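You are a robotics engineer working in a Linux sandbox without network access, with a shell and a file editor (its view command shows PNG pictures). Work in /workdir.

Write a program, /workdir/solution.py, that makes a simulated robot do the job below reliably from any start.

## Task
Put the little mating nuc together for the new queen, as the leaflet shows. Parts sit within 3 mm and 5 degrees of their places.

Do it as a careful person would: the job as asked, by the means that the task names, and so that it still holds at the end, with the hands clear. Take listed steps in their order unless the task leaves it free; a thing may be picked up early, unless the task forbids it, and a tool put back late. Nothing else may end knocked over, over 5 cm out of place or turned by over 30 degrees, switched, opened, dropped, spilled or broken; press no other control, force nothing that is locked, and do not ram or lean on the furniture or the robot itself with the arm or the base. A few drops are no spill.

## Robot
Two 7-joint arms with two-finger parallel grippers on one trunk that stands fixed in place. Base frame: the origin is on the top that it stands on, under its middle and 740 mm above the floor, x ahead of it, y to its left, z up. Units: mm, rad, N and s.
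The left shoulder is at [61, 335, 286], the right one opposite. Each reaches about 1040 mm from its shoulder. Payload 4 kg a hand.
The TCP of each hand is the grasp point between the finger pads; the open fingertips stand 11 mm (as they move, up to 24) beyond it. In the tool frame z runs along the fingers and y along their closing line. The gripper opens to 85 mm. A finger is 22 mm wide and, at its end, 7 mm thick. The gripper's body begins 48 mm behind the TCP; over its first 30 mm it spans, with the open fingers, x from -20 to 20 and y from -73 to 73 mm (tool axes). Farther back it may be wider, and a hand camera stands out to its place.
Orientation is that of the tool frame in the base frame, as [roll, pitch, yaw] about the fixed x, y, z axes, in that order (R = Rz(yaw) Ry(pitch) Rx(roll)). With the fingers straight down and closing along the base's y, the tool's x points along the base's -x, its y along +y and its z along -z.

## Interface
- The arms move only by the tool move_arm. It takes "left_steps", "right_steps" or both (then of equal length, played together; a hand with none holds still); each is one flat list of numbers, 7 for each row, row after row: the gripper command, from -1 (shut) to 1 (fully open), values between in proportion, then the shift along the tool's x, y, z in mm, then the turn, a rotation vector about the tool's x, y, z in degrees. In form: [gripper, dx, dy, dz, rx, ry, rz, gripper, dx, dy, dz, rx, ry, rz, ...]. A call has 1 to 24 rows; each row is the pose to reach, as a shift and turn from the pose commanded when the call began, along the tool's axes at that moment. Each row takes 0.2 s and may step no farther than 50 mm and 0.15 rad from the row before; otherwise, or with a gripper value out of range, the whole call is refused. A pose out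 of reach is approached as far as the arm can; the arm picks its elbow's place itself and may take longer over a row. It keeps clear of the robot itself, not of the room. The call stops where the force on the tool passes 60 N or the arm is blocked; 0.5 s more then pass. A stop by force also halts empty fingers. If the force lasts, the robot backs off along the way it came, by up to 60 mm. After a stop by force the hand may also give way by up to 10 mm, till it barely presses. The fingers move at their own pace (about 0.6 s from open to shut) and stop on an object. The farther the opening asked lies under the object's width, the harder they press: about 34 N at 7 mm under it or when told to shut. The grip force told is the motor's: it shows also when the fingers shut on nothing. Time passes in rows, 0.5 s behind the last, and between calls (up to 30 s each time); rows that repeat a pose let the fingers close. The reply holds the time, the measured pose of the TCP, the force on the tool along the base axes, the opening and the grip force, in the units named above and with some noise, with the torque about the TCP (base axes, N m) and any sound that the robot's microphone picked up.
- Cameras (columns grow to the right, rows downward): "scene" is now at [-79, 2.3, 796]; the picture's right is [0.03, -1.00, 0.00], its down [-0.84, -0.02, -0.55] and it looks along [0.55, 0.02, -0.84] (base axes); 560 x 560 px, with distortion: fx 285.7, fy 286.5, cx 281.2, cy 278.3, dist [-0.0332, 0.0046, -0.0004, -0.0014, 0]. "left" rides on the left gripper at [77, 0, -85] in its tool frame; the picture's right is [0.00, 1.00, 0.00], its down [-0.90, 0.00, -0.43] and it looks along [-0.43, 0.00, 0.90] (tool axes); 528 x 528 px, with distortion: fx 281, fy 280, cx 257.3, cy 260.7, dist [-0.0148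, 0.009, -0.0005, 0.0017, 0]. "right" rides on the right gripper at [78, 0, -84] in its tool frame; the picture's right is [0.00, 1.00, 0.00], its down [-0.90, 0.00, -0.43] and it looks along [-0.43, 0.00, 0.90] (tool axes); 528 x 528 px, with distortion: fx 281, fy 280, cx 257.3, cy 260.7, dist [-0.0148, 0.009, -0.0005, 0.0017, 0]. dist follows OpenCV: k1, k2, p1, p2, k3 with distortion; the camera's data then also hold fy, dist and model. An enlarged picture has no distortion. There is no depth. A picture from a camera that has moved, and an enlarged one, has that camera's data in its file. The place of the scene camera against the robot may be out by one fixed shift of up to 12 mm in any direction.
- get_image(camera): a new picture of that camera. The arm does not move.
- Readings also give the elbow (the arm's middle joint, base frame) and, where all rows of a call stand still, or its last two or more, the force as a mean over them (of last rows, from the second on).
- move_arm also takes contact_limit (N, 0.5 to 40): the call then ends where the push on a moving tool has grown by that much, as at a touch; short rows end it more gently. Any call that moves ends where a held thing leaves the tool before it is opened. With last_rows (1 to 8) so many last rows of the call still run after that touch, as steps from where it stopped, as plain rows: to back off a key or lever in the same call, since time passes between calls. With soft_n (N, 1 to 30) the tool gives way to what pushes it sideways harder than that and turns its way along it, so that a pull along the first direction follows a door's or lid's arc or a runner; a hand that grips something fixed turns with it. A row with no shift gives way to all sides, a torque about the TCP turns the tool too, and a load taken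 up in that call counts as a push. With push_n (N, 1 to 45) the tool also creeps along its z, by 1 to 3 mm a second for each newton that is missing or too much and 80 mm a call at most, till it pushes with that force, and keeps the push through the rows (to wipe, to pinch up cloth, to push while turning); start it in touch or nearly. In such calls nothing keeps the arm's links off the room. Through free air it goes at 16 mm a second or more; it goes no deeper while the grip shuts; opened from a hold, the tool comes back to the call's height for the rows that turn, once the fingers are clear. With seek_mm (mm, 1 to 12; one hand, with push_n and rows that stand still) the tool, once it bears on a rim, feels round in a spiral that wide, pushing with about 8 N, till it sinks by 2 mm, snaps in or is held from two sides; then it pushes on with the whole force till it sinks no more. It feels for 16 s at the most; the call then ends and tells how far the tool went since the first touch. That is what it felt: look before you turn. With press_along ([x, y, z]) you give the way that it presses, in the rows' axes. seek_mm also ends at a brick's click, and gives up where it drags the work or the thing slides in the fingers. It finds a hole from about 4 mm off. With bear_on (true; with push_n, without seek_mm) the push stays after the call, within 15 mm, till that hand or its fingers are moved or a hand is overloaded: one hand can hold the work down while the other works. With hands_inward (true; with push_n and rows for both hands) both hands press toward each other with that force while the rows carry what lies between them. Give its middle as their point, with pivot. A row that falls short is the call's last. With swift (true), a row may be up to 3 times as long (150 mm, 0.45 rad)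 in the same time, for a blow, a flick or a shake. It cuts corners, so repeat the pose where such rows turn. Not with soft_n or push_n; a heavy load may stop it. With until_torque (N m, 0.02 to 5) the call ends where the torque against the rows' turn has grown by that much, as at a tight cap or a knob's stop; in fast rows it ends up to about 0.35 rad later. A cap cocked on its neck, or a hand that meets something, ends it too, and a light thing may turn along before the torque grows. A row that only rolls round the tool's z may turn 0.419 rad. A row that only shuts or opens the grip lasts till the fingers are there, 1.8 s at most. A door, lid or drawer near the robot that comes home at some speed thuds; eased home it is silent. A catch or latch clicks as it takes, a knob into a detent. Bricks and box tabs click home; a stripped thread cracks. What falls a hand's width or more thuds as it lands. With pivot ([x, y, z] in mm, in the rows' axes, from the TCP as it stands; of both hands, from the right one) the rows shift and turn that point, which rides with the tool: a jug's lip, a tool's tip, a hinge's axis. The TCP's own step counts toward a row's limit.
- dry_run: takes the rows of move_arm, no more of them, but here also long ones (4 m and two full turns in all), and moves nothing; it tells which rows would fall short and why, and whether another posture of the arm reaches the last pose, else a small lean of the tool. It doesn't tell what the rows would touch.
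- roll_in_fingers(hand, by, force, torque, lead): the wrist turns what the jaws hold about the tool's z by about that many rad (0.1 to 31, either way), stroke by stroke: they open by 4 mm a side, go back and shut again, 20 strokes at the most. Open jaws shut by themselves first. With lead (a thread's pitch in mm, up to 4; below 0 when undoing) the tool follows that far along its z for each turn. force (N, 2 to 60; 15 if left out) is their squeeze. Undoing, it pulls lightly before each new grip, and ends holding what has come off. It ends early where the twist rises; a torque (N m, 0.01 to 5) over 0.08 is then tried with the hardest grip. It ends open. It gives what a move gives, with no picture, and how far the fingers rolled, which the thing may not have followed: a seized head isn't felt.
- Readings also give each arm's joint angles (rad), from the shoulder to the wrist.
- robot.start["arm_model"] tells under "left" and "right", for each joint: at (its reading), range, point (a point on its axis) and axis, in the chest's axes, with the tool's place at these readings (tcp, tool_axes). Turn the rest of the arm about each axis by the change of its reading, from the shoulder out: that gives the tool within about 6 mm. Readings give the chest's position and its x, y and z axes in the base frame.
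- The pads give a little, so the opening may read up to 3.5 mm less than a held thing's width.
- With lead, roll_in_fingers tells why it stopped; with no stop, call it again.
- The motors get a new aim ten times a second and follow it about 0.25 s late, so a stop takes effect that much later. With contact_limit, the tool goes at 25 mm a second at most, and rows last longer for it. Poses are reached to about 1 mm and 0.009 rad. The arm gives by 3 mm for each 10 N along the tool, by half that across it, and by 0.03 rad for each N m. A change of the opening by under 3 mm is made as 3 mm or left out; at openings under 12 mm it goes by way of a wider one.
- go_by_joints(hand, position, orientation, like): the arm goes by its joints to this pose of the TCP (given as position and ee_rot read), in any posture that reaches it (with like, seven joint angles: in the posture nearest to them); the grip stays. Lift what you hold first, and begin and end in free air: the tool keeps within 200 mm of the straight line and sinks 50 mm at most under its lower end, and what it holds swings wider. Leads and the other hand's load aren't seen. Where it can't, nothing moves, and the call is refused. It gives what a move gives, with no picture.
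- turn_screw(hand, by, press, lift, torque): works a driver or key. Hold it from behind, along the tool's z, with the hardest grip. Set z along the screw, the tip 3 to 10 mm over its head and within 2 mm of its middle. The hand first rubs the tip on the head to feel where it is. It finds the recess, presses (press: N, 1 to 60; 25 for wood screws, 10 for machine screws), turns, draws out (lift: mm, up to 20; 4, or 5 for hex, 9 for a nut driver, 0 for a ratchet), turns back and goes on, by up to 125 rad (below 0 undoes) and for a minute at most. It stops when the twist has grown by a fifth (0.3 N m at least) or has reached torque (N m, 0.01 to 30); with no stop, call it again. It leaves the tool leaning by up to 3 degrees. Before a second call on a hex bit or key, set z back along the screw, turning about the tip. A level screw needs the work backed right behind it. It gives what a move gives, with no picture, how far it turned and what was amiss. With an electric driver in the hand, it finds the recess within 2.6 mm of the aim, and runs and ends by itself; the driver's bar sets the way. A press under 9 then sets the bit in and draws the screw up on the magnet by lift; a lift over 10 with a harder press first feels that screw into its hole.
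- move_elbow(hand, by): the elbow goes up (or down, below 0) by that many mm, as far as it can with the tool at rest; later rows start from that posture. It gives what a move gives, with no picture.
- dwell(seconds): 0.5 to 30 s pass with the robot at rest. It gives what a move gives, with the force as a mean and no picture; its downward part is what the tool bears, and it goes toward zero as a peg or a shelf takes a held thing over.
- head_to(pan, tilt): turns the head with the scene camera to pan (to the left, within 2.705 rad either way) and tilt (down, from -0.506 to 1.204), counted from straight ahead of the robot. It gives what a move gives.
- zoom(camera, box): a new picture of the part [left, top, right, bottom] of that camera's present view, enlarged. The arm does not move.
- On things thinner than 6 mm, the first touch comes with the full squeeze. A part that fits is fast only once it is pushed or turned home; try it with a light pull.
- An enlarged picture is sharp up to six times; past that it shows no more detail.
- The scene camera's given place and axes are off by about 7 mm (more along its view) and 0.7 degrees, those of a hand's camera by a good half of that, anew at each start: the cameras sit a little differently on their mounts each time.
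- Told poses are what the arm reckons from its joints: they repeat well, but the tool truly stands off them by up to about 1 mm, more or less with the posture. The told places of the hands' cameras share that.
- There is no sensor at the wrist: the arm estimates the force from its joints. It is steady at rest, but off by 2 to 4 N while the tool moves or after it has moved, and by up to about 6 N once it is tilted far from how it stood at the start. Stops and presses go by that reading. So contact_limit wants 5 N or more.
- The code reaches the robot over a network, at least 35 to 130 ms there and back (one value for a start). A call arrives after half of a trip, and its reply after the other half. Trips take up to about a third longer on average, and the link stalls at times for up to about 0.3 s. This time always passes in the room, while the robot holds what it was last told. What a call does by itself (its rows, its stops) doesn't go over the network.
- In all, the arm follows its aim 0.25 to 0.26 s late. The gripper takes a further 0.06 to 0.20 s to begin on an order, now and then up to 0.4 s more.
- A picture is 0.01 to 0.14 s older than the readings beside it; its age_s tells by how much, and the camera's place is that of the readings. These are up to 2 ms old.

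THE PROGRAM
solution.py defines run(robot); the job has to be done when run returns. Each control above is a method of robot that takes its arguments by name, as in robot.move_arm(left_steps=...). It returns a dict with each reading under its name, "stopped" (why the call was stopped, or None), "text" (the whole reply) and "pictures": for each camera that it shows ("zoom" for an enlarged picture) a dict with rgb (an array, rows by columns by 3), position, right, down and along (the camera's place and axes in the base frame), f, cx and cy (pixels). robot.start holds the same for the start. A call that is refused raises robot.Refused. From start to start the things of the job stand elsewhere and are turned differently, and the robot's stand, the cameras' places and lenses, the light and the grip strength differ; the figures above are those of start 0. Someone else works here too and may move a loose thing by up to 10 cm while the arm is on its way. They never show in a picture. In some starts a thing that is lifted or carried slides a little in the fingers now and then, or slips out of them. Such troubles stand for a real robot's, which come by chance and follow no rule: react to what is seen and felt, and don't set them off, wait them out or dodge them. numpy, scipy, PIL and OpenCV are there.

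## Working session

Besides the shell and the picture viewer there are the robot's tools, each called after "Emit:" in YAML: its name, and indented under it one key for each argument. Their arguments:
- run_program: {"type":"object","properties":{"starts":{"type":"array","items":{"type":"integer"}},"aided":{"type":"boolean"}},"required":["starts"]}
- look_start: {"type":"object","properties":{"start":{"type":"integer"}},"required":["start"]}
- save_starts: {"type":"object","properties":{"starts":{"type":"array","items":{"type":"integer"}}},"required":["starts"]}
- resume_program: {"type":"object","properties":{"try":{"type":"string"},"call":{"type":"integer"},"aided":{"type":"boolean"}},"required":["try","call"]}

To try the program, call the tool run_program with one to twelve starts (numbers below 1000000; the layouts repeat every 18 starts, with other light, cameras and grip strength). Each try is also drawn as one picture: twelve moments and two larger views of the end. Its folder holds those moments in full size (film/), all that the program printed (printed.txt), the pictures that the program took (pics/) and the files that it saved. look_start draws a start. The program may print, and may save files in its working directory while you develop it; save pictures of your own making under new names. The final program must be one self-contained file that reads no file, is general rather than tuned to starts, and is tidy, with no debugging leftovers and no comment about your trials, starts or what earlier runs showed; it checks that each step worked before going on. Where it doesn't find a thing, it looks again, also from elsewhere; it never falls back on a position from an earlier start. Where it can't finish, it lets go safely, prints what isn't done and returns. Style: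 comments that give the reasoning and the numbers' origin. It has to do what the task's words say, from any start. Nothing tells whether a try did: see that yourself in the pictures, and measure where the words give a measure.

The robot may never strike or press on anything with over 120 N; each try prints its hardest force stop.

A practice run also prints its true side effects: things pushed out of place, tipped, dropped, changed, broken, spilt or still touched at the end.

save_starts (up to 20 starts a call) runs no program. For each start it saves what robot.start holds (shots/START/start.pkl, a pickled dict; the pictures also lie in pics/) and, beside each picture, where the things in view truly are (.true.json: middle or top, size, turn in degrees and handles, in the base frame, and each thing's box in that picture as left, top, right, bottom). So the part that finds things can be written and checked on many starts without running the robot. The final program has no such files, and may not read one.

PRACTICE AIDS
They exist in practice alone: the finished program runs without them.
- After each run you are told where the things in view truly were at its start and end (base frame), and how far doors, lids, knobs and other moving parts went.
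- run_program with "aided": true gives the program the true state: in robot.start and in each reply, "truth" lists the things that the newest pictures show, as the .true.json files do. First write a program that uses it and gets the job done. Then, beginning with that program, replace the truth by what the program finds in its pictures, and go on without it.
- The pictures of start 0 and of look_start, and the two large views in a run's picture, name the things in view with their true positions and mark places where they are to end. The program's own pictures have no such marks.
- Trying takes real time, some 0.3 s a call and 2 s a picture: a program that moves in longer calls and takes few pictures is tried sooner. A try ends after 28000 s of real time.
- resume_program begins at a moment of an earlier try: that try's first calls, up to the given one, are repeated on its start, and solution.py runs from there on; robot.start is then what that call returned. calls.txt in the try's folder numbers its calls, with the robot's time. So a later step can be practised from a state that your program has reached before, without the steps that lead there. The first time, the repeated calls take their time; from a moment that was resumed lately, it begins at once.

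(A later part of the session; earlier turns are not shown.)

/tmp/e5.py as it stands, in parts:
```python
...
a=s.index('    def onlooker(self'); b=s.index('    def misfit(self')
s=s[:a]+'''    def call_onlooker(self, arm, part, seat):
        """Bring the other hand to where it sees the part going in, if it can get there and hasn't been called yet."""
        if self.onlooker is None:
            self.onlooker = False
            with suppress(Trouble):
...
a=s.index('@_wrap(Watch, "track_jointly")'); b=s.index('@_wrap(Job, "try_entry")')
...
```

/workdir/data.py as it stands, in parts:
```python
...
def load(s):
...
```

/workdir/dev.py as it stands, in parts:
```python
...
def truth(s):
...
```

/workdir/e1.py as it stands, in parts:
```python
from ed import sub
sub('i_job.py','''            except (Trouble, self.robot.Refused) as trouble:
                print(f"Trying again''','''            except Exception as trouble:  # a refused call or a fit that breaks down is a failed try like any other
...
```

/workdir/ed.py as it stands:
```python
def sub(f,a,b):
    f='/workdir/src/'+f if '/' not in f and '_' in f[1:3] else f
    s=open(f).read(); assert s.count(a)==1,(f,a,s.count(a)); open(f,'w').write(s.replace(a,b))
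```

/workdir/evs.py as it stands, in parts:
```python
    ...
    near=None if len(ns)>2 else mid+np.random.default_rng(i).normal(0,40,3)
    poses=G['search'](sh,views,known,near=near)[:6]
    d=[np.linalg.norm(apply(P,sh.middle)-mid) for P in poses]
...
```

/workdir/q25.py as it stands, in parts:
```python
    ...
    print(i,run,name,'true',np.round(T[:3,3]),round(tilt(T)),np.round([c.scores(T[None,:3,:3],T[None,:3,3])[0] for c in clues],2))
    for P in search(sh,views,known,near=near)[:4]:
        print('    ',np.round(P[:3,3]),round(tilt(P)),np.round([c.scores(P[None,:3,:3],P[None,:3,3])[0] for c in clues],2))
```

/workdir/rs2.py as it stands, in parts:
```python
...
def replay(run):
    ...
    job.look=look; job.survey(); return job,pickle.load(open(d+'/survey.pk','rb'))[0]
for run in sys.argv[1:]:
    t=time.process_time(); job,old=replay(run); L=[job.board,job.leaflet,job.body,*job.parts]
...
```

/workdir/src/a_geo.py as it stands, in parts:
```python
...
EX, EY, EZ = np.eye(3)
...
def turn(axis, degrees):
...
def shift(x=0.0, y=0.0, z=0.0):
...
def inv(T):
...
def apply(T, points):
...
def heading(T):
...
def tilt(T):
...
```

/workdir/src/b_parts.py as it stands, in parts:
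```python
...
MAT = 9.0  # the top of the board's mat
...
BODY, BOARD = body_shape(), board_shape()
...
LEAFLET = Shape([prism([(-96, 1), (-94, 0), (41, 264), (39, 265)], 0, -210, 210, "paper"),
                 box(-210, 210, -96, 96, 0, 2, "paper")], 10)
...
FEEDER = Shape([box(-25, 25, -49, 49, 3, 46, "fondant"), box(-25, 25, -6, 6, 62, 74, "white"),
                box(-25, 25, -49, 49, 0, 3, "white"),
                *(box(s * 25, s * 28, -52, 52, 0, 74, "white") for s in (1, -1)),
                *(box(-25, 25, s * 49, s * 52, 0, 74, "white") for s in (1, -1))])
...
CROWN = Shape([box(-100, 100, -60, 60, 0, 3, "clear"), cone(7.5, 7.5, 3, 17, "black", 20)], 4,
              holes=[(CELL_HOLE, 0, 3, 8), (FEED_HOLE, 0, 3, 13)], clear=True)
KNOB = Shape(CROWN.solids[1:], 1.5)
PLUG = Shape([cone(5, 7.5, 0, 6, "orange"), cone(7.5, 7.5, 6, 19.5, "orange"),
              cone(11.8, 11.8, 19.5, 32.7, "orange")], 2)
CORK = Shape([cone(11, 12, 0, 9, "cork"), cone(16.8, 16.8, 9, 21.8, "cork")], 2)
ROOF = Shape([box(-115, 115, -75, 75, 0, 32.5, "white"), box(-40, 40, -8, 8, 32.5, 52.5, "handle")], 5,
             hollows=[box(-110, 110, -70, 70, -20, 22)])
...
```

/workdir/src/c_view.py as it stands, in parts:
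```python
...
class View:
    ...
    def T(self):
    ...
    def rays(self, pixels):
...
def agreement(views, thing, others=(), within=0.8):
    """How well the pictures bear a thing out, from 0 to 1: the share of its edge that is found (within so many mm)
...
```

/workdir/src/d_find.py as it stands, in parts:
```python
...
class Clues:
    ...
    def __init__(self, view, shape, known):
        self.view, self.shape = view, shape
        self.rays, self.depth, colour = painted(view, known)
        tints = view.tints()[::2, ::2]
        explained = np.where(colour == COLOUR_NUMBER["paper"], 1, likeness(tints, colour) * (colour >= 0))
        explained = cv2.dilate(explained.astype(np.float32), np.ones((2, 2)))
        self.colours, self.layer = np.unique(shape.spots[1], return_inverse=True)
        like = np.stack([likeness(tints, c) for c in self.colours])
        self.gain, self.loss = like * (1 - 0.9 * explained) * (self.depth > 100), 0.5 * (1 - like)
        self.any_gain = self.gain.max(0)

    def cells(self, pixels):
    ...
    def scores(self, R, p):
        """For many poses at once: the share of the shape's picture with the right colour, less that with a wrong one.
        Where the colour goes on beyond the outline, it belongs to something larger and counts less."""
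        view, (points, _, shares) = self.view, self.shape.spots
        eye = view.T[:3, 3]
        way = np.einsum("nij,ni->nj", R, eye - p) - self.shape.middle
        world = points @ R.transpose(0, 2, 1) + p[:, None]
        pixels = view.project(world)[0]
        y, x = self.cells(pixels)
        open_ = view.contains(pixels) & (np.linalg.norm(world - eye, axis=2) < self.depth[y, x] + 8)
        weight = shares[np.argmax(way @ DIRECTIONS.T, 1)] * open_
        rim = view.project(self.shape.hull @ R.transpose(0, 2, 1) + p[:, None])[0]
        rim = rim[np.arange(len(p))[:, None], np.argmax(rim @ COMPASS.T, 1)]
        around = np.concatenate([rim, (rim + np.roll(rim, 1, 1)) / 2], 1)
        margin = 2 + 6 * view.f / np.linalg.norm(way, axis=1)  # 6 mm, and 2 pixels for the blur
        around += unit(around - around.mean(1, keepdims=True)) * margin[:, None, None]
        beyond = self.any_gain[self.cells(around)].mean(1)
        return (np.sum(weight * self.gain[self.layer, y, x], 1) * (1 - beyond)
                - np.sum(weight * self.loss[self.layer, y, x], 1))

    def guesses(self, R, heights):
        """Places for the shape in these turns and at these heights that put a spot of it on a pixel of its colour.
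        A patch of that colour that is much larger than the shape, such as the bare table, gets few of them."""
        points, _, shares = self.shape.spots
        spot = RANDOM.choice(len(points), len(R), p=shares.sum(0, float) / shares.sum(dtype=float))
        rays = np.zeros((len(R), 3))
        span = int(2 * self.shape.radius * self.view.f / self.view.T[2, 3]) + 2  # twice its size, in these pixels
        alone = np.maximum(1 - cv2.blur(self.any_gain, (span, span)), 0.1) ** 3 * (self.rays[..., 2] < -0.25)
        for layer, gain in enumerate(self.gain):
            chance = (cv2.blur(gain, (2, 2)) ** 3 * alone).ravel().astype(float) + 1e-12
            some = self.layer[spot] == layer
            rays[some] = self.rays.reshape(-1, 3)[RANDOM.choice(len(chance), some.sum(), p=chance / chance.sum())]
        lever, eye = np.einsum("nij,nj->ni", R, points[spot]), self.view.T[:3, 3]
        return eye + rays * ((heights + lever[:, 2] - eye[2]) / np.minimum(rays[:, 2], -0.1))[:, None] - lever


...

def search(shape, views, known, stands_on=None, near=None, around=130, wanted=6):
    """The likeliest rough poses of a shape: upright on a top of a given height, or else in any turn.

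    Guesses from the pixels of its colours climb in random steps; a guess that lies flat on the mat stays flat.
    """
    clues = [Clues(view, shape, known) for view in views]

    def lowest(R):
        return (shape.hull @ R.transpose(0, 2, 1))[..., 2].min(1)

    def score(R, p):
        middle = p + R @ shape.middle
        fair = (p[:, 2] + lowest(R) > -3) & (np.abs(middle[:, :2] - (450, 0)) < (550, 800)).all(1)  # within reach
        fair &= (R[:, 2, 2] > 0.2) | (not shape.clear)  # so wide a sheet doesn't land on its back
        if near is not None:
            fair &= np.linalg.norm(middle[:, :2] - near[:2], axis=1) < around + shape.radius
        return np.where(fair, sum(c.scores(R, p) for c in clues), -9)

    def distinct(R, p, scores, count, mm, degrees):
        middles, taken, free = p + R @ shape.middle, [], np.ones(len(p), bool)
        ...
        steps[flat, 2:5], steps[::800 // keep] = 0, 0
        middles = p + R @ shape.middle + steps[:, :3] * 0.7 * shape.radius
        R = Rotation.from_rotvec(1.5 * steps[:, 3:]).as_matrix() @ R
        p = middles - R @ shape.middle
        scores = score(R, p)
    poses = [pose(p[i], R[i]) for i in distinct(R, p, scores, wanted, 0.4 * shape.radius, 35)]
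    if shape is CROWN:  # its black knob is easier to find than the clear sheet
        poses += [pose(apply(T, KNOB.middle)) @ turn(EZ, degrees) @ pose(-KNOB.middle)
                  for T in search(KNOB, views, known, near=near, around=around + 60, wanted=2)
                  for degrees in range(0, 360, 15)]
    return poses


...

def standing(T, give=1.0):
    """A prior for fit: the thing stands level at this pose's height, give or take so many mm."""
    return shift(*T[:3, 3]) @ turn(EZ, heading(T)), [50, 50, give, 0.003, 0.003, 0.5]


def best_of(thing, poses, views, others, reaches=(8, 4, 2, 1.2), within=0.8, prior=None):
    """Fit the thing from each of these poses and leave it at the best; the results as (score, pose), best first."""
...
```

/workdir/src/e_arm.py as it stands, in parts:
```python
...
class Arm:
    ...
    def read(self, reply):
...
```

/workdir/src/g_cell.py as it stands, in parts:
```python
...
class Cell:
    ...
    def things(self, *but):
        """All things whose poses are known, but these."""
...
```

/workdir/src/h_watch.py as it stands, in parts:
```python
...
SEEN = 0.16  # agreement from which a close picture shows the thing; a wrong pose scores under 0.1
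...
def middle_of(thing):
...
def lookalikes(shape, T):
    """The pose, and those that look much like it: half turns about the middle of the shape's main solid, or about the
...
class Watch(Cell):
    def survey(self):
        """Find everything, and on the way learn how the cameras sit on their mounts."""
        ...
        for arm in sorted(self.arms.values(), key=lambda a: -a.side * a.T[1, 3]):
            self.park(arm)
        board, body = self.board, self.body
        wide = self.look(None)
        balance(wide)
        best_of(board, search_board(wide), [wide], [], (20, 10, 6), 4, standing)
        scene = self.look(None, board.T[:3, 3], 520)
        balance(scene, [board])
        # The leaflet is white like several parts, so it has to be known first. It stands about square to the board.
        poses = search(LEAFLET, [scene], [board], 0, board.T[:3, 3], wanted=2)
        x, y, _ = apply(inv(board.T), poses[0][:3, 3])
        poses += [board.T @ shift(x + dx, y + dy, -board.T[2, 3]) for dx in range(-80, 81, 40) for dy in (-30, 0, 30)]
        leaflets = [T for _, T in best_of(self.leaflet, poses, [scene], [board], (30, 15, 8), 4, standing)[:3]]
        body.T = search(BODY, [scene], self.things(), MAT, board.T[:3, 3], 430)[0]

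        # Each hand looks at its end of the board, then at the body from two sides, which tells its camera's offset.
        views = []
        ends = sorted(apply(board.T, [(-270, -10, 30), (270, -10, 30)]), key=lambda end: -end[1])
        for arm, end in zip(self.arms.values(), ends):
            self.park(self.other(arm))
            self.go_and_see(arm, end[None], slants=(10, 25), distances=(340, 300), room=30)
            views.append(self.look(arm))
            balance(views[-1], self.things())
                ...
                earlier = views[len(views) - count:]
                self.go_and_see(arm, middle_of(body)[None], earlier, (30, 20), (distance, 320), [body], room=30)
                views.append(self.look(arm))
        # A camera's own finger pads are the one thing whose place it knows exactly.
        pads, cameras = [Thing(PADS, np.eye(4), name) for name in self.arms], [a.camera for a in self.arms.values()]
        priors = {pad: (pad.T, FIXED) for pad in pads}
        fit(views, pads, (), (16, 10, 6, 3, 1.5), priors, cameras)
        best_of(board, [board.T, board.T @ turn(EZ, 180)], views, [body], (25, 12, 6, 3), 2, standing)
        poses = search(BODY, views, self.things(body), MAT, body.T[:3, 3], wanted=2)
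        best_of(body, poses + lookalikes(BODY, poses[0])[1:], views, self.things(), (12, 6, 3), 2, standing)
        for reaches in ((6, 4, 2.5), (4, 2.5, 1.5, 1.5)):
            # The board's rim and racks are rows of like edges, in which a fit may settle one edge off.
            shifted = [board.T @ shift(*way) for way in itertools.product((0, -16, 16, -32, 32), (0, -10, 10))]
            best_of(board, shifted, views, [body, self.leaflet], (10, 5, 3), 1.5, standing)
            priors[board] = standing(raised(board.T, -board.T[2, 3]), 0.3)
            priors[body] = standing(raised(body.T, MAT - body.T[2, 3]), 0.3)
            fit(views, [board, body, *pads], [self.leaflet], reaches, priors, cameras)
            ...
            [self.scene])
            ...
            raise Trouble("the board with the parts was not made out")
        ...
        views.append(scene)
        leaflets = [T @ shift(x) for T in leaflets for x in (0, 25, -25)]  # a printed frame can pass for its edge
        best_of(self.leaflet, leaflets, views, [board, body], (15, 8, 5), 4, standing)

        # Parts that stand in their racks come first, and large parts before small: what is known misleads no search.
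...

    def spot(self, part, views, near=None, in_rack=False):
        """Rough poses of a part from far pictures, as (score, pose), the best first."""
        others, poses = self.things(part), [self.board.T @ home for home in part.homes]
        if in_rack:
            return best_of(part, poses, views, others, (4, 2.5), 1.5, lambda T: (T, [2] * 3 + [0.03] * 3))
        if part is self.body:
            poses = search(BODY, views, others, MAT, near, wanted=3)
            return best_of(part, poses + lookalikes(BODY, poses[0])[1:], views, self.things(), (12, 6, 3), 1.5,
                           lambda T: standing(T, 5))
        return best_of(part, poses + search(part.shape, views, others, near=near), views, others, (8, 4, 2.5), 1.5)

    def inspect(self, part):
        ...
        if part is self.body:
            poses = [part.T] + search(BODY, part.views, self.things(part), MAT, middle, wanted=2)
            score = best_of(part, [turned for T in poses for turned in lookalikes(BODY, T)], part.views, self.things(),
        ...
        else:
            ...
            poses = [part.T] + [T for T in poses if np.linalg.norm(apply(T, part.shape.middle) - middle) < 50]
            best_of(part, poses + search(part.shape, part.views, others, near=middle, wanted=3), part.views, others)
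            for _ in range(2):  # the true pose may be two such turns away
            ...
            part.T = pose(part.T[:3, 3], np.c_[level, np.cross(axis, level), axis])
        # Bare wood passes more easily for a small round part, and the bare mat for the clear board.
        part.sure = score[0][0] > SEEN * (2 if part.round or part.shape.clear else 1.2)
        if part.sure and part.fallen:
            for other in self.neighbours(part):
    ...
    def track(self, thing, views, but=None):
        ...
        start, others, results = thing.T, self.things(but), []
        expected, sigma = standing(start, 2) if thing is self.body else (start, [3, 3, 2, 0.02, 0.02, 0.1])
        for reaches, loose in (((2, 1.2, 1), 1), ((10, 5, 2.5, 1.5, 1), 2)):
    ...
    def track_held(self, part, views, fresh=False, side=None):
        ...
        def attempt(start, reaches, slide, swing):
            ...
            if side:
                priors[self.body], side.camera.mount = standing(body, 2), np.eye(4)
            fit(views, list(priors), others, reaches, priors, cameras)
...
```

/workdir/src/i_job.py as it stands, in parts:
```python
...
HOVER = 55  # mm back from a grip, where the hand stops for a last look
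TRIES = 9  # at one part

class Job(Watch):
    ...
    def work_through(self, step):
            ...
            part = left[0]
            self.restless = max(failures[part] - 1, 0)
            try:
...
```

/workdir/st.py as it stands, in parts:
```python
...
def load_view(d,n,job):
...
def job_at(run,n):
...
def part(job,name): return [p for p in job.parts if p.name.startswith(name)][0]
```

View /workdir/m.png

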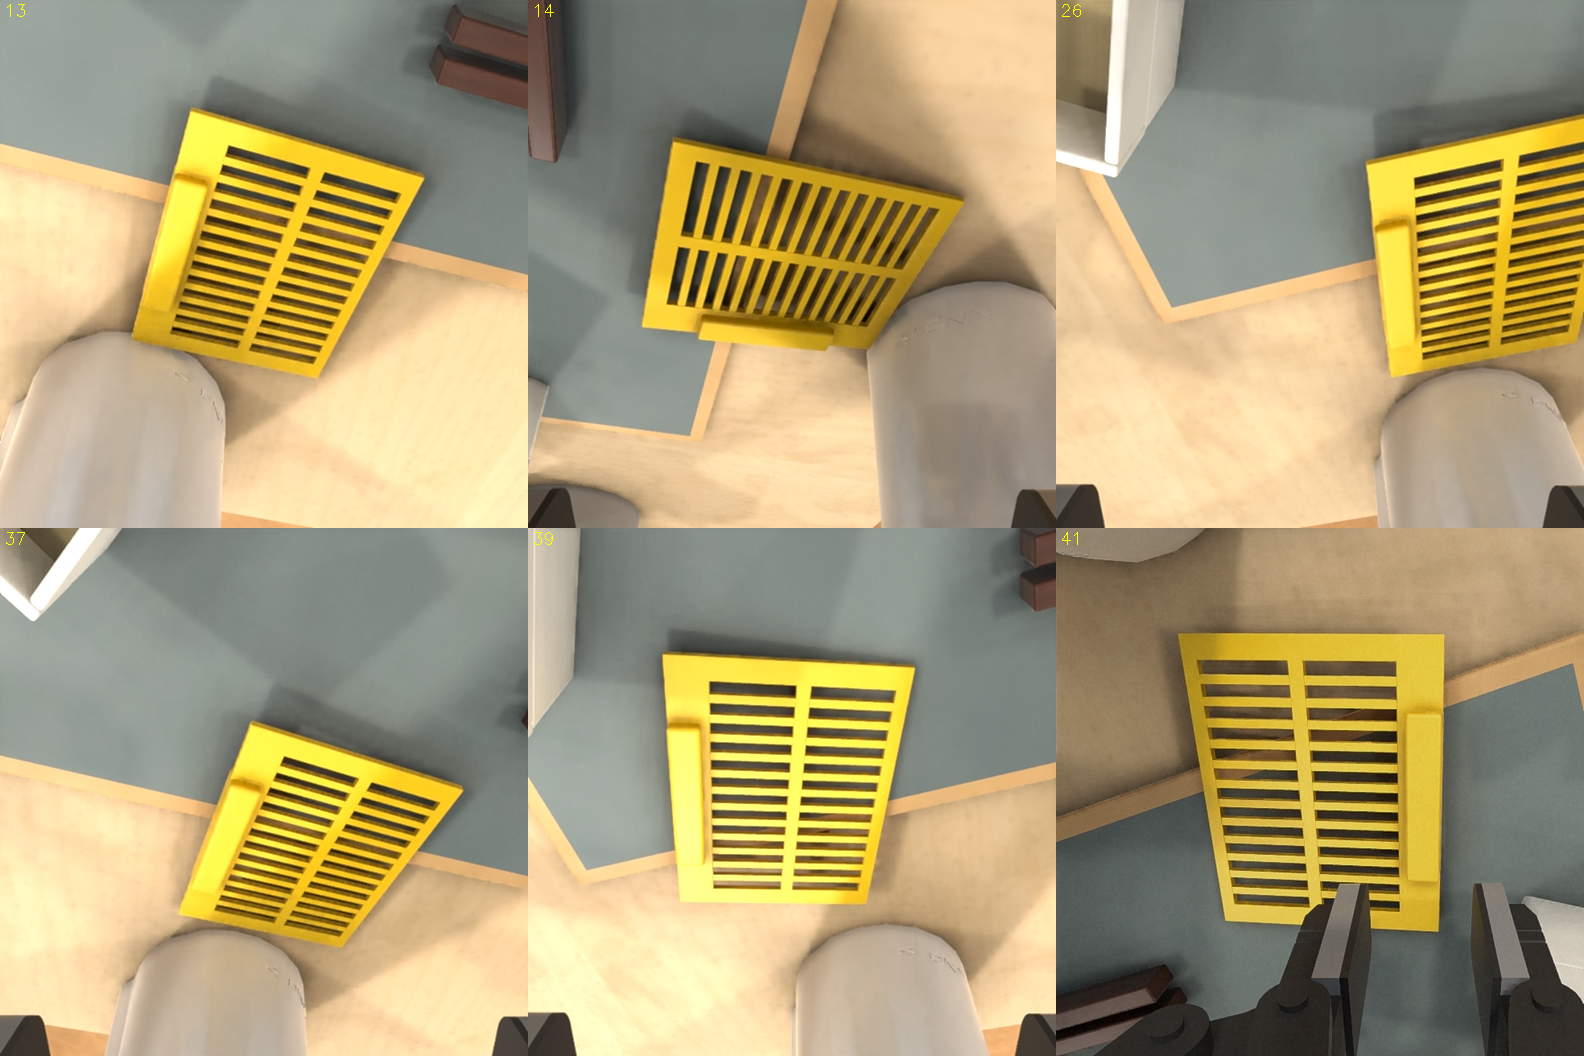

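```bash
cd /workdir; export OMP_NUM_THREADS=1 OPENBLAS_NUM_THREADS=1 PYTHONPATH=/workdir; rm -rf bak_025; cp -r src bak_025; python - <<'E'
from ed import sub
sub('d_find.py','''        self.any_gain = self.gain.max(0)
''','')
sub('d_find.py','''        Where the colour goes on beyond the outline, it belongs to something larger and counts less."""''',
'''        As far as a colour goes on beyond the outline, it belongs to something larger and doesn't count."""''')
sub('d_find.py','''        beyond = self.any_gain[self.cells(around)].mean(1)
        return (np.sum(weight * self.gain[self.layer, y, x], 1) * (1 - beyond)
                - np.sum(weight * self.loss[self.layer, y, x], 1))
''','''        beyond = np.stack([gain[self.cells(around)].mean(1) for gain in self.gain], 1)[:, self.layer]
        return np.sum(weight * (np.maximum(self.gain[self.layer, y, x] - beyond, 0) - self.loss[self.layer, y, x]), 1)
''')
sub('d_find.py','''        alone = np.maximum(1 - cv2.blur(self.any_gain, (span, span)), 0.1) ** 3 * (self.rays[..., 2] < -0.25)
        for layer, gain in enumerate(self.gain):
''','''        for layer, gain in enumerate(self.gain):
            alone = np.maximum(1 - cv2.blur(gain, (span, span)), 0.1) ** 3 * (self.rays[..., 2] < -0.25)
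''')
sub('d_find.py','''def search(shape, views, known, stands_on=None, near=None, around=130, wanted=6):
    """The likeliest rough poses of a shape: upright on a top of a given height, or else in any turn.
''','''def search(shape, views, known, near, around=130, stands_on=None, wanted=6, shunned=()):
    """The likeliest rough poses of a shape so many mm around a point, but not at the shunned places: upright on a top
    of a given height, or else in any turn.
''')
sub('d_find.py','''        if near is not None:
            fair &= np.linalg.norm(middle[:, :2] - near[:2], axis=1) < around + shape.radius
''','''        fair &= np.linalg.norm(middle[:, :2] - near[:2], axis=1) < around + shape.radius
        for place in shunned:
            fair &= np.linalg.norm(middle - place, axis=1) > 30 + shape.radius
''')
sub('d_find.py','''search(KNOB, views, known, near=near, around=around + 60, wanted=2)''','''search(KNOB, views, known, near, around + 60, wanted=2, shunned=shunned)''')
sub('d_find.py','''def standing(T, give=1.0):
    """A prior for fit: the thing stands level at this pose's height, give or take so many mm."""
    return shift(*T[:3, 3]) @ turn(EZ, heading(T)), [50, 50, give, 0.003, 0.003, 0.5]
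''','''def standing(T, give=1.0, slide=50):
    """A prior for fit: the thing stands level at this pose's height and place, give or take so many mm in each."""
    return shift(*T[:3, 3]) @ turn(EZ, heading(T)), [slide, slide, give, 0.003, 0.003, slide / 100]
''')
sub('h_watch.py','''        # The leaflet is white like several parts, so it has to be known first. It stands about square to the board.
        poses = search(LEAFLET, [scene], [board], 0, board.T[:3, 3], wanted=2)
        x, y, _ = apply(inv(board.T), poses[0][:3, 3])
        poses += [board.T @ shift(x + dx, y + dy, -board.T[2, 3]) for dx in range(-80, 81, 40) for dy in (-30, 0, 30)]
        leaflets = [T for _, T in best_of(self.leaflet, poses, [scene], [board], (30, 15, 8), 4, standing)[:3]]
        body.T = search(BODY, [scene], self.things(), MAT, board.T[:3, 3], 430)[0]
''','''        self.place_leaflet([scene])
        body.T = search(BODY, [scene], self.things(), board.T[:3, 3], 430, MAT)[0]
''')
sub('h_watch.py','''search(BODY, views, self.things(body), MAT, body.T[:3, 3], wanted=2)''','''search(BODY, views, self.things(body), body.T[:3, 3], stands_on=MAT, wanted=2)''')
sub('h_watch.py','''        leaflets = [T @ shift(x) for T in leaflets for x in (0, 25, -25)]  # a printed frame can pass for its edge
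        best_of(self.leaflet, leaflets, views, [board, body], (15, 8, 5), 4, standing)
''','''        self.place_leaflet(views)
''')
sub('h_watch.py','''    def spot(self, part, views, near=None, in_rack=False):
        """Rough poses of a part from far pictures, as (score, pose), the best first."""
        others, poses = self.things(part), [self.board.T @ home for home in part.homes]
        if in_rack:
            return best_of(part, poses, views, others, (4, 2.5), 1.5, lambda T: (T, [2] * 3 + [0.03] * 3))
        if part is self.body:
            poses = search(BODY, views, others, MAT, near, wanted=3)
            return best_of(part, poses + lookalikes(BODY, poses[0])[1:], views, self.things(), (12, 6, 3), 1.5,
                           lambda T: standing(T, 5))
        return best_of(part, poses + search(part.shape, views, others, near=near), views, others, (8, 4, 2.5), 1.5)
''','''    def place_leaflet(self, views):
        """The leaflet is white like several parts, so it has to be known before them. It stands about square to the
        board. The scene camera's picture, the last of these, shows all of it."""
        board, others = self.board.T, self.things(self.leaflet)
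        poses = search(LEAFLET, views[-1:], others, board[:3, 3], stands_on=0, wanted=2)
        x, y, _ = apply(inv(board), poses[0][:3, 3])
        poses += [board @ shift(x + dx, y + dy, -board[2, 3]) for dx in range(-80, 81, 40) for dy in (-30, 0, 30)]
        likely = best_of(self.leaflet, poses, views[-1:], others, (30, 15, 8), 4, standing)[:3]
        poses = [T @ shift(x) for _, T in likely for x in (0, 25, -25)]  # a printed frame can pass for its edge
        best_of(self.leaflet, poses, views, others, (15, 8, 5), 4, standing)

    def spot(self, part, views, near=None, in_rack=False):
        """Rough poses of a part from far pictures, as (score, pose), the best first."""
        others, poses = self.things(part), [self.board.T @ home for home in part.homes]
        centre, ranges = (self.board.T[:3, 3], (480, 650, 900)) if near is None else (near, (130, 130))
        if in_rack:
            return best_of(part, poses, views, others, (4, 2.5), 1.5, lambda T: (T, [2] * 3 + [0.03] * 3))
        if part is self.body:
            poses = search(BODY, views, others, centre, ranges[0], MAT, 3)
            return best_of(part, poses + lookalikes(BODY, poses[0])[1:], views, self.things(), (12, 6, 3), 1.5,
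                           lambda T: standing(T, 5))
        results, tried = [], []
        for around in ranges:  # something else of its colours may draw all guesses; then the search goes on elsewhere
            found = search(part.shape, views, others, centre, around, shunned=tried)
            results += best_of(part, found if tried else poses + found, views, others, (8, 4, 2.5), 1.5)
            results.sort(key=lambda result: -result[0])
            tried += [apply(T, part.shape.middle) for T in found]
            if results[0][0] > 2 * SEEN:
                break
        part.T = results[0][1]
        return results
''')
sub('h_watch.py','''search(BODY, part.views, self.things(part), MAT, middle, wanted=2)''','''search(BODY, part.views, self.things(part), middle, stands_on=MAT, wanted=2)''')
sub('h_watch.py','''search(part.shape, part.views, others, near=middle, wanted=3)''','''search(part.shape, part.views, others, middle, wanted=3)''')
sub('h_watch.py','''        # Bare wood passes more easily for a small round part, and the bare mat for the clear board.
        part.sure = score[0][0] > SEEN * (2 if part.round or part.shape.clear else 1.2)
''','''        # Bare wood passes more easily for a small round part, the mat for the clear one, the leaflet for a white one.
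        part.sure = score[0][0] > SEEN * (2 if part.shape in (CORK, PLUG, CROWN, FEEDER, ROOF) else 1.2)
''')
sub('h_watch.py','''standing(start, 2) if thing is self.body''','''standing(start, 2, 2) if thing is self.body''')
sub('h_watch.py','''standing(body, 2), np.eye(4)''','''standing(body, 2, 2), np.eye(4)''')
sub('i_job.py','''TRIES = 9  # at one part''','''TRIES = 17  # at one part: after the first, two rounds that each grow bolder over eight tries''')
sub('i_job.py','''self.restless = max(failures[part] - 1, 0)''','''self.restless = max(failures[part] - 1, 0) % 8''')
E
grep -n "search(" src/*.py | cut -c1-170; awk 'length>120' src/*.py
```

```text
src/d_find.py:80:def search(shape, views, known, near, around=130, stands_on=None, wanted=6, shunned=()):
src/d_find.py:134:                  for T in search(KNOB, views, known, near, around + 60, wanted=2, shunned=shunned)
src/h_watch.py:50:        body.T = search(BODY, [scene], self.things(), board.T[:3, 3], 430, MAT)[0]
src/h_watch.py:69:        poses = search(BODY, views, self.things(body), body.T[:3, 3], stands_on=MAT, wanted=2)
src/h_watch.py:100:        poses = search(LEAFLET, views[-1:], others, board[:3, 3], stands_on=0, wanted=2)
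src/h_watch.py:114:            poses = search(BODY, views, others, centre, ranges[0], MAT, 3)
src/h_watch.py:119:            found = search(part.shape, views, others, centre, around, shunned=tried)
src/h_watch.py:140:            poses = [part.T] + search(BODY, part.views, self.things(part), middle, stands_on=MAT, wanted=2)
src/h_watch.py:148:            best_of(part, poses + search(part.shape, part.views, others, middle, wanted=3), part.views, others)
```

```bash
cd /workdir; export OMP_NUM_THREADS=1 OPENBLAS_NUM_THREADS=1; cat > rs3.py <<'E'
src=open('rs2.py').read().split('for run in sys.argv')[0]; exec(src)
for run in sys.argv[1:]:
    t=time.process_time(); job,old=replay(run); L=[job.board,job.leaflet,job.body,*job.parts]
    sc=agreement(job.vs[1:],job.leaflet,[job.board,job.body],4)
    print(run,'%.2f'%sc,job.leaflet.T[:2,3].round(),'%.1f'%heading(job.leaflet.T),' '.join(('--' if T is None else 'LOST') if a.T is None else 'NEW' if T is None else '%.0f'%np.linalg.norm(middle_of(a)-apply(T,a.shape.middle)) for a,(T,_) in zip(L,old)),'%.0fs'%(time.process_time()-t),flush=True)
E
(timeout 560 python rs3.py 025_start103 024_start91 025_start106 025_start96 025_start97 025_start98 025_start99 025_start100 > /tmp/a.txt 2>&1 & timeout 560 python rs3.py 024_start86 019_start69 023_start83 024_start93 024_start94 024_start95 025_start101 025_start104 > /tmp/b.txt 2>&1; wait); cat /tmp/a.txt /tmp/b.txt
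```

```text
025_start103 0.63 [255. 245.] 42.0 0 13 0 0 63 0 0 0 0 21 0 0 0 0 27s
024_start91 0.66 [305. 274.] 46.3 0 33 0 0 0 0 0 0 0 0 0 0 0 0 20s
025_start106 0.61 [170.  -2.] 94.0 0 5 0 0 0 0 0 0 0 20 0 0 0 0 27s
025_start96 0.65 [216. 205.] 39.5 0 0 0 0 0 0 0 0 0 21 0 0 19 0 25s
025_start97 0.60 [163. -47.] 87.8 0 1 0 0 0 0 0 0 0 0 0 0 0 0 24s
025_start98 0.29 [362. 337.] 37.4 0 209 0 0 0 0 0 0 0 0 0 0 0 0 28s
025_start99 0.59 [178.  18.] 86.4 0 1 0 0 0 0 0 0 0 0 0 0 2 0 26s
025_start100 0.62 [279. 246.] 44.6 0 1 0 0 0 0 0 0 0 0 0 0 NEW 3 33s
024_start86 0.64 [178.  24.] 90.5 0 0 0 0 0 0 0 0 0 714 0 0 0 0 28s
019_start69 0.66 [283. 285.] 37.6 0 0 0 0 0 0 0 0 0 24 0 0 0 0 25s
023_start83 0.69 [293. 302.] 51.6 0 5 0 0 0 0 0 0 0 20 0 0 0 0 24s
024_start93 0.68 [ 196. -229.] 135.5 0 0 0 0 232 0 0 0 0 0 0 0 0 0 24s
024_start94 0.66 [222. 232.] 50.6 0 0 0 0 2 0 0 0 0 21 0 0 0 0 25s
024_start95 0.71 [266. 281.] 52.2 0 0 0 0 1 0 0 0 0 20 0 0 0 0 24s
025_start101 0.67 [292. 303.] 51.7 0 0 0 0 0 0 0 0 0 21 0 0 0 0 25s
025_start104 0.62 [178.  24.] 90.3 0 1 0 0 0 0 0 0 0 0 0 0 838 0 30s
```

```bash
cd /workdir; export OMP_NUM_THREADS=1 OPENBLAS_NUM_THREADS=1 PYTHONPATH=/workdir; python - <<'E'
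from ed import sub
sub('h_watch.py','''        board, others = self.board.T, self.things(self.leaflet)
        poses = search(LEAFLET, views[-1:], others, board[:3, 3], stands_on=0, wanted=2)
        x, y, _ = apply(inv(board), poses[0][:3, 3])
        poses += [board @ shift(x + dx, y + dy, -board[2, 3]) for dx in range(-80, 81, 40) for dy in (-30, 0, 30)]
        likely = best_of(self.leaflet, poses, views[-1:], others, (30, 15, 8), 4, standing)[:3]
        poses = [T @ shift(x) for _, T in likely for x in (0, 25, -25)]  # a printed frame can pass for its edge
        best_of(self.leaflet, poses, views, others, (15, 8, 5), 4, standing)
''','''        leaflet, board, others = self.leaflet, self.board.T, self.things(self.leaflet)
        for _ in range(4):
            poses = search(LEAFLET, views[-1:], others, board[:3, 3], stands_on=0, wanted=2)
            x, y, _ = apply(inv(board), poses[0][:3, 3])
            poses += [board @ shift(x + dx, y + dy, -board[2, 3]) for dx in range(-80, 81, 40) for dy in (-30, 0, 30)]
            poses += [] if leaflet.T is None else [leaflet.T]
            likely = best_of(leaflet, poses, views[-1:], others, (30, 15, 8), 4, standing)[:3]
            poses = [T @ shift(x) for _, T in likely for x in (0, 25, -25)]  # a printed frame can pass for its edge
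            if best_of(leaflet, poses, views, others, (15, 8, 5), 4, standing)[0][0] > 3 * SEEN:
                break
''')
E
cat > q26.py <<'E'
src=open('rs2.py').read().split('for run in sys.argv')[0]; exec(src)
g=Job.survey.__globals__; old_best=g['best_of']
def bo(thing,poses,views,*a,**k):
    r=old_best(thing,poses,views,*a,**k)
    if getattr(thing,'name','leaflet').startswith(sys.argv[2]) and thing.shape is not BOARD: print(len(views),[('%.2f'%s,apply(T,thing.shape.middle).round().tolist(),round(tilt(T))) for s,T in r[:4]])
    return r
g['best_of']=bo
job,old=replay(sys.argv[1])
for t,(T,_) in zip([job.board,job.leaflet,job.body,*job.parts],old):
    if getattr(t,'name','').startswith(sys.argv[2]) and T is not None: print('old',apply(T,t.shape.middle).round())
E
(python q26.py 025_start98 leaf; python q26.py 024_start93 feeder )> /tmp/a.txt 2>&1 & (python q26.py 025_start104 cell; python q26.py 024_start86 entr ) > /tmp/b.txt 2>&1; wait; cat /tmp/a.txt /tmp/b.txt; python - <<'E'
from dev import *
for s,n in ((93,'feeder'),(104,'plug'),(86,'entrance')): print([t['centre'] for t in truth(s) if n in t['name']])
E
```

```text
Traceback (most recent call last):
  File "/workdir/q26.py", line 1, in <module>
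    src=open('rs2.py').read().split('for run in sys.argv')[0]; exec(src)
                                                               ~~~~^^^^^
  File "<string>", line 2, in <module>
  File "/workdir/st.py", line 1, in <module>
    from dev import *
  File "/workdir/dev.py", line 2, in <module>
    exec(''.join(open(f).read() for f in sorted(glob.glob('/workdir/src/*.py'))))
    ~~~~^^^^^^^^^^^^^^^^^^^^^^^^^^^^^^^^^^^^^^^^^^^^^^^^^^^^^^^^^^^^^^^^^^^^^^^^^
  File "<string>", line 14, in <module>
ModuleNotFoundError: No module named 'cv2'
Traceback (most recent call last):
  File "/workdir/q26.py", line 1, in <module>
    src=open('rs2.py').read().split('for run in sys.argv')[0]; exec(src)
                                                               ~~~~^^^^^
  File "<string>", line 2, in <module>
  File "/workdir/st.py", line 1, in <module>
    from dev import *
  File "/workdir/dev.py", line 2, in <module>
    exec(''.join(open(f).read() for f in sorted(glob.glob('/workdir/src/*.py'))))
    ~~~~^^^^^^^^^^^^^^^^^^^^^^^^^^^^^^^^^^^^^^^^^^^^^^^^^^^^^^^^^^^^^^^^^^^^^^^^^
  File "<string>", line 14, in <module>
ModuleNotFoundError: No module named 'cv2'
Traceback (most recent call last):
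  File "/workdir/q26.py", line 1, in <module>
    src=open('rs2.py').read().split('for run in sys.argv')[0]; exec(src)
                                                               ~~~~^^^^^
  File "<string>", line 2, in <module>
  File "/workdir/st.py", line 1, in <module>
    from dev import *
  File "/workdir/dev.py", line 2, in <module>
    exec(''.join(open(f).read() for f in sorted(glob.glob('/workdir/src/*.py'))))
    ~~~~^^^^^^^^^^^^^^^^^^^^^^^^^^^^^^^^^^^^^^^^^^^^^^^^^^^^^^^^^^^^^^^^^^^^^^^^^
  File "<string>", line 14, in <module>
ModuleNotFoundError: No module named 'cv2'
Traceback (most recent call last):
  File "/workdir/q26.py", line 1, in <module>
    src=open('rs2.py').read().split('for run in sys.argv')[0]; exec(src)
                                                               ~~~~^^^^^
  File "<string>", line 2, in <module>
  File "/workdir/st.py", line 1, in <module>
    from dev import *
  File "/workdir/dev.py", line 2, in <module>
    exec(''.join(open(f).read() for f in sorted(glob.glob('/workdir/src/*.py'))))
    ~~~~^^^^^^^^^^^^^^^^^^^^^^^^^^^^^^^^^^^^^^^^^^^^^^^^^^^^^^^^^^^^^^^^^^^^^^^^^
  File "<string>", line 14, in <module>
ModuleNotFoundError: No module named 'cv2'Traceback (most recent call last):
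  File "<stdin>", line 1, in <module>
  File "/workdir/dev.py", line 2, in <module>
    exec(''.join(open(f).read() for f in sorted(glob.glob('/workdir/src/*.py'))))
    ~~~~^^^^^^^^^^^^^^^^^^^^^^^^^^^^^^^^^^^^^^^^^^^^^^^^^^^^^^^^^^^^^^^^^^^^^^^^^
  File "<string>", line 14, in <module>
ModuleNotFoundError: No module named 'cv2'
```

```bash
cd /workdir; export OMP_NUM_THREADS=1 OPENBLAS_NUM_THREADS=1; (python q26.py 025_start98 leaf; python q26.py 024_start93 feeder )> /tmp/a.txt 2>&1 & (python q26.py 025_start104 cell; python q26.py 024_start86 entr ) > /tmp/b.txt 2>&1; wait; cat /tmp/a.txt /tmp/b.txt; python - <<'E'
from dev import *
for s,n in ((93,'feeder'),(104,'plug'),(86,'entrance')): print([t['centre'] for t in truth(s) if n in t['name']])
E
```

```text
1 [('0.46', [181.0, 222.0, 133.0], 0), ('0.42', [185.0, 224.0, 133.0], 0), ('0.41', [188.0, 215.0, 133.0], 0), ('0.38', [184.0, 220.0, 133.0], 0)]
1 [('0.47', [186.0, 221.0, 133.0], 0), ('0.46', [181.0, 219.0, 133.0], 0), ('0.46', [187.0, 218.0, 133.0], 0), ('0.46', [189.0, 224.0, 133.0], 0)]
1 [('0.47', [186.0, 219.0, 133.0], 0), ('0.47', [186.0, 221.0, 133.0], 0), ('0.45', [186.0, 223.0, 133.0], 0), ('0.43', [181.0, 223.0, 132.0], 0)]
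1 [('0.47', [186.0, 220.0, 133.0], 0), ('0.47', [186.0, 219.0, 133.0], 0), ('0.47', [186.0, 219.0, 133.0], 0), ('0.39', [193.0, 227.0, 133.0], 0)]
1 [('0.47', [186.0, 221.0, 133.0], 0), ('0.26', [244.0, 300.0, 133.0], 0), ('0.25', [346.0, 342.0, 133.0], 0), ('0.25', [244.0, 298.0, 133.0], 0)]
1 [('0.47', [186.0, 220.0, 133.0], 0), ('0.41', [192.0, 226.0, 133.0], 0), ('0.31', [170.0, 208.0, 133.0], 0), ('0.26', [244.0, 301.0, 133.0], 0)]
1 [('0.47', [186.0, 221.0, 133.0], 0), ('0.46', [182.0, 221.0, 133.0], 0), ('0.46', [186.0, 222.0, 133.0], 0), ('0.37', [189.0, 211.0, 133.0], 0)]
1 [('0.47', [186.0, 221.0, 133.0], 0), ('0.47', [186.0, 220.0, 133.0], 0), ('0.47', [181.0, 219.0, 133.0], 0), ('0.46', [189.0, 224.0, 133.0], 0)]
1 [('0.52', [194.0, 208.0, 133.0], 0), ('0.52', [194.0, 209.0, 133.0], 0), ('0.42', [197.0, 216.0, 133.0], 0), ('0.42', [195.0, 214.0, 133.0], 0)]
7 [('0.66', [196.0, 210.0, 134.0], 0), ('0.66', [196.0, 210.0, 135.0], 0), ('0.66', [196.0, 210.0, 135.0], 0), ('0.59', [200.0, 213.0, 135.0], 0)]
7 [('0.35', [517.0, -254.0, 47.0], 179), ('0.21', [519.0, -256.0, 53.0], 2), ('0.18', [522.0, -244.0, 47.0], 179), ('0.03', [537.0, -254.0, 74.0], 101)]
old [ 517. -254.   47.]
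7 [('0.00', [581.0, 158.0, 26.0], 0)]
7 [('0.60', [547.0, 87.0, 26.0], 1), ('0.23', [550.0, 90.0, 31.0], 161), ('0.21', [542.0, 84.0, 31.0], 112), ('0.12', [552.0, 87.0, 37.0], 149)]
old [547.  87.  26.]
7 [('0.00', [569.0, 14.0, 45.0], 0), ('0.00', [590.0, 14.0, 45.0], 0)]
7 [('0.09', [247.0, 513.0, 18.0], 91), ('0.07', [256.0, 475.0, 59.0], 42), ('0.07', [256.0, 498.0, 37.0], 70), ('0.03', [232.0, 492.0, 23.0], 87)]
7 [('0.01', [169.0, 616.0, 36.0], 89), ('0.00', [197.0, 563.0, 58.0], 47), ('0.00', [187.0, 569.0, 55.0], 63), ('0.00', [185.0, 591.0, 49.0], 105)]
7 [('0.49', [635.0, -67.0, 8.0], 62), ('0.11', [630.0, -61.0, 8.0], 68), ('0.10', [634.0, -75.0, 8.0], 67), ('0.06', [636.0, -67.0, 8.0], 94)]
old [239. 526.  33.]
[[517.0, -254.0, 46.0]]
[[546.0, 87.0, 26.0]]
[[633.0, -66.0, 9.0]]
```

```bash
cd /workdir; export OMP_NUM_THREADS=1 OPENBLAS_NUM_THREADS=1; cat > q27.py <<'E'
from st import *
import io,contextlib
for a in sys.argv[2:]:
    run,name=a.split(':')
    with contextlib.redirect_stdout(io.StringIO()): job,v=job_at(run,8)
    views=[load_view(job.d,m,job) for m in (3,4,5,6,7,8,2)]
    state,m=pickle.load(open(job.d+'/survey.pk','rb'))
    for c,(a_,b) in m.items():
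        cam=job.scene if c=='scene' else job.arms[c].camera; cam.mount,cam.cast=a_,b
    for t,(P,h) in zip((job.board,job.leaflet,job.body,*job.parts),state): t.T,t.holder=P,None
    p=part(job,name); tr=np.array([t['centre'] for t in truth(int(run.split('start')[1])) if name in t['name']][0])
    out=[]
    for k in range(int(sys.argv[1])):
        r=job.spot(p,views); d=np.linalg.norm(middle_of(p)-tr)
        out.append('%.2f/%d'%(r[0][0],len(r))+('' if d<25 else ' BAD%s'%middle_of(p).round()))
    print(a,' '.join(out),flush=True)
E
python q27.py 8 025_start104:cell 025_start99:cell 025_start96:cell 025_start100:cell 024_start86:cell > /tmp/a.txt 2>&1 & python q27.py 8 024_start93:feeder 025_start101:feeder 025_start98:feeder 025_start97:feeder 024_start94:feeder > /tmp/b.txt 2>&1; wait; cat /tmp/a.txt /tmp/b.txt
```

```text
025_start104:cell 0.63/7 0.18/19 0.17/19 BAD[-22. 692.  20.] 0.27/19 0.17/19 0.63/7 0.26/19 0.61/7
025_start99:cell 0.55/7 0.49/7 0.54/7 0.55/7 0.49/7 0.55/7 0.48/7 0.50/7
025_start96:cell 0.45/7 0.45/7 0.45/7 0.46/7 0.46/7 0.47/7 0.46/7 0.46/7
025_start100:cell 0.40/7 0.21/19 BAD[ 614. -665.   18.] 0.07/19 0.40/7 0.07/19 0.17/19 BAD[ 614. -668.   17.] 0.20/19 0.08/19 BAD[ 594. -629.   22.]
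024_start86:cell 0.27/19 0.27/19 BAD[ 842. -481.   20.] 0.27/19 0.27/19 0.36/7 0.29/19 0.28/19 0.24/19 BAD[ 837. -420.   15.]
024_start93:feeder 0.40/6 0.40/6 0.40/6 0.40/6 0.40/6 0.34/12 BAD[ 317. -377.   88.] 0.40/6 0.40/12 BAD[ 318. -362.   66.]
025_start101:feeder 0.59/6 0.59/6 0.59/6 0.59/6 0.59/6 0.59/6 0.59/6 0.59/6
025_start98:feeder 0.52/6 0.52/6 0.52/6 0.52/6 0.52/6 0.52/6 0.52/6 0.52/6
025_start97:feeder 0.48/6 0.48/6 0.48/6 0.48/6 0.48/6 0.48/6 0.48/6 0.48/6
024_start94:feeder 0.54/6 0.53/6 0.51/6 0.52/6 0.51/6 0.51/6 0.51/6 0.51/6
```

```bash
cd /workdir; export OMP_NUM_THREADS=1 OPENBLAS_NUM_THREADS=1; python - <<'E'
from ed import sub
sub('h_watch.py','''        results, tried = [], []
        for around in ranges:  # something else of its colours may draw all guesses; then the search goes on elsewhere
            found = search(part.shape, views, others, centre, around, shunned=tried)
            results += best_of(part, found if tried else poses + found, views, others, (8, 4, 2.5), 1.5)
            results.sort(key=lambda result: -result[0])
            tried += [apply(T, part.shape.middle) for T in found]
            if results[0][0] > 2 * SEEN:
                break
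        part.T = results[0][1]
        return results
''','''        results, tried = [], []
        for around in ranges:  # something else of its colours may draw all guesses; then the search goes on elsewhere
            found = search(part.shape, views, others, centre, around, shunned=tried)
            fits = best_of(part, found if tried else poses + found, views, others, (8, 4, 2.5), 1.5)
            if fits[0][0] < 3 * SEEN:
                fits += best_of(part, lookalikes(part.shape, part.T), views, others, (8, 4, 2.5), 1.5)
            results += [(score / (2 if tried else 1), T) for score, T in fits]  # what comes up late is less likely
            results.sort(key=lambda result: -result[0])
            tried += [apply(T, part.shape.middle) for T in found]
            if results[0][0] > 1.5 * SEEN:
                break
        part.T = results[0][1]
        places = np.array([apply(T, part.shape.middle) for _, T in results])
        return [r for i, r in enumerate(results) if np.all(np.linalg.norm(places[:i] - places[i], axis=1) > 30)]
''')
sub('h_watch.py','''        """Rough poses of a part from far pictures, as (score, pose), the best first."""''','''        """Rough poses of a part from far pictures, as (score, pose), one for each place and the best first."""''')
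sub('h_watch.py','''(15, 8, 5), 4, standing)[0][0] > 3 * SEEN:''','''(15, 8, 5), 4, standing)[0][0] > 2.7 * SEEN:''')
E
python q27.py 8 025_start104:cell 025_start99:cell  025_start100:cell 024_start86:cell > /tmp/a.txt 2>&1 & python q27.py 8 024_start93:feeder 025_start101:feeder 024_start86:entrance 025_start96:entrance 025_start96:cell > /tmp/b.txt 2>&1; wait; cat /tmp/a.txt /tmp/b.txt
```

```text
025_start104:cell 0.63/2 0.61/2 0.61/2 0.61/2 0.60/2 0.60/2 0.60/2 0.60/2
025_start99:cell 0.48/2 0.56/2 0.56/2 0.49/2 0.48/2 0.55/2 0.55/2 0.55/2
025_start100:cell 0.41/2 0.41/2 0.37/2 0.40/2 0.41/2 0.40/2 0.40/2 0.40/2
024_start86:cell 0.48/2 0.68/2 0.68/2 0.51/2 0.68/2 0.68/2 0.68/2 0.61/2
024_start93:feeder 0.40/2 0.40/1 0.40/2 0.40/2 0.40/2 0.17/8 BAD[ 314. -374.   92.] 0.21/9 BAD[ 318. -363.   66.] 0.40/2
025_start101:feeder 0.59/1 0.59/1 0.59/1 0.59/1 0.59/1 0.59/1 0.59/1 0.59/1
024_start86:entrance 0.18/9 0.13/7 BAD[257. 512.  46.] 0.12/7 BAD[253. 524.  42.] 0.13/7 BAD[256. 528.  42.] 0.16/11 0.18/7 0.25/6 0.10/8 BAD[256. 536.  14.]
025_start96:entrance 0.63/2 0.63/2 0.63/2 0.63/2 0.63/2 0.63/2 0.63/2 0.63/2
025_start96:cell 0.46/2 0.47/2 0.47/2 0.46/2 0.47/2 0.47/2 0.46/2 0.47/2
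```

```bash
cd /workdir; export OMP_NUM_THREADS=1 OPENBLAS_NUM_THREADS=1; python - <<'E'
import pickle
c=pickle.load(open('cases.pk','rb')); print([i for i,x in enumerate(c) if x[0]=='024_start93' and x[1]=='feeder'])
E
sed -i 's/search(sh,views,known,near=near)/search(sh,views,known,job.board.T[:3,3] if near is None else near,480 if near is None else 130)/' q25.py; sed -i "s/G\['search'\](sh,views,known,near=near)/G['search'](sh,views,known,job.board.T[:3,3] if near is None else near,480 if near is None else 130)/" evs.py; i=$(python -c "
import pickle
c=pickle.load(open('cases.pk','rb')); print([i for i,x in enumerate(c) if x[0]=='024_start93' and x[1]=='feeder'][0])"); python q25.py src $i $i $i $i; python ov.py 024_start93 sv 2 3 6 7
```

```text
[124]
124 024_start93 feeder true [ 516. -254.    9.] 0 [0.   0.1  0.06 0.33 0.03 0.05 0.15]
     [ 521. -256.    9.] 0 [0.   0.2  0.21 0.29 0.02 0.19 0.19]
     [ 553. -218.   63.] 85 [0.   0.28 0.13 0.1  0.03 0.13 0.3 ]
     [ 553. -233.    9.] 0 [0.   0.3  0.09 0.09 0.03 0.18 0.25]
     [ 558. -217.   61.] 88 [0.   0.16 0.11 0.11 0.06 0.16 0.28]
124 024_start93 feeder true [ 516. -254.    9.] 0 [0.   0.1  0.06 0.33 0.03 0.05 0.15]
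     [ 528. -254.   17.] 7 [0.   0.24 0.12 0.27 0.07 0.16 0.23]
     [ 533. -256.    9.] 0 [0.   0.35 0.14 0.08 0.01 0.23 0.26]
     [ 569. -270.   45.] 82 [0.   0.24 0.11 0.15 0.   0.26 0.15]
     [ 556. -236.    9.] 0 [0.   0.31 0.06 0.07 0.03 0.18 0.22]
124 024_start93 feeder true [ 516. -254.    9.] 0 [0.   0.1  0.06 0.33 0.03 0.05 0.15]
     [ 521. -256.    9.] 0 [0.   0.19 0.21 0.31 0.02 0.18 0.2 ]
     [ 535. -255.    9.] 0 [0.   0.33 0.12 0.08 0.01 0.22 0.18]
     [ 505. -237.   38.] 71 [0.   0.26 0.06 0.12 0.01 0.2  0.26]
     [ 529. -246.   25.] 27 [0.   0.29 0.15 0.16 0.01 0.1  0.21]
124 024_start93 feeder true [ 516. -254.    9.] 0 [0.   0.1  0.06 0.33 0.03 0.05 0.15]
     [ 521. -256.    9.] 0 [0.   0.2  0.21 0.29 0.02 0.19 0.2 ]
     [ 537. -251.  102.] 159 [ 0.    0.36  0.12  0.09 -0.    0.16  0.21]
     [ 564. -243.   45.] 77 [0.   0.3  0.04 0.08 0.03 0.26 0.18]
     [ 519. -254.    9.] 0 [0.   0.11 0.12 0.31 0.02 0.1  0.19]
```

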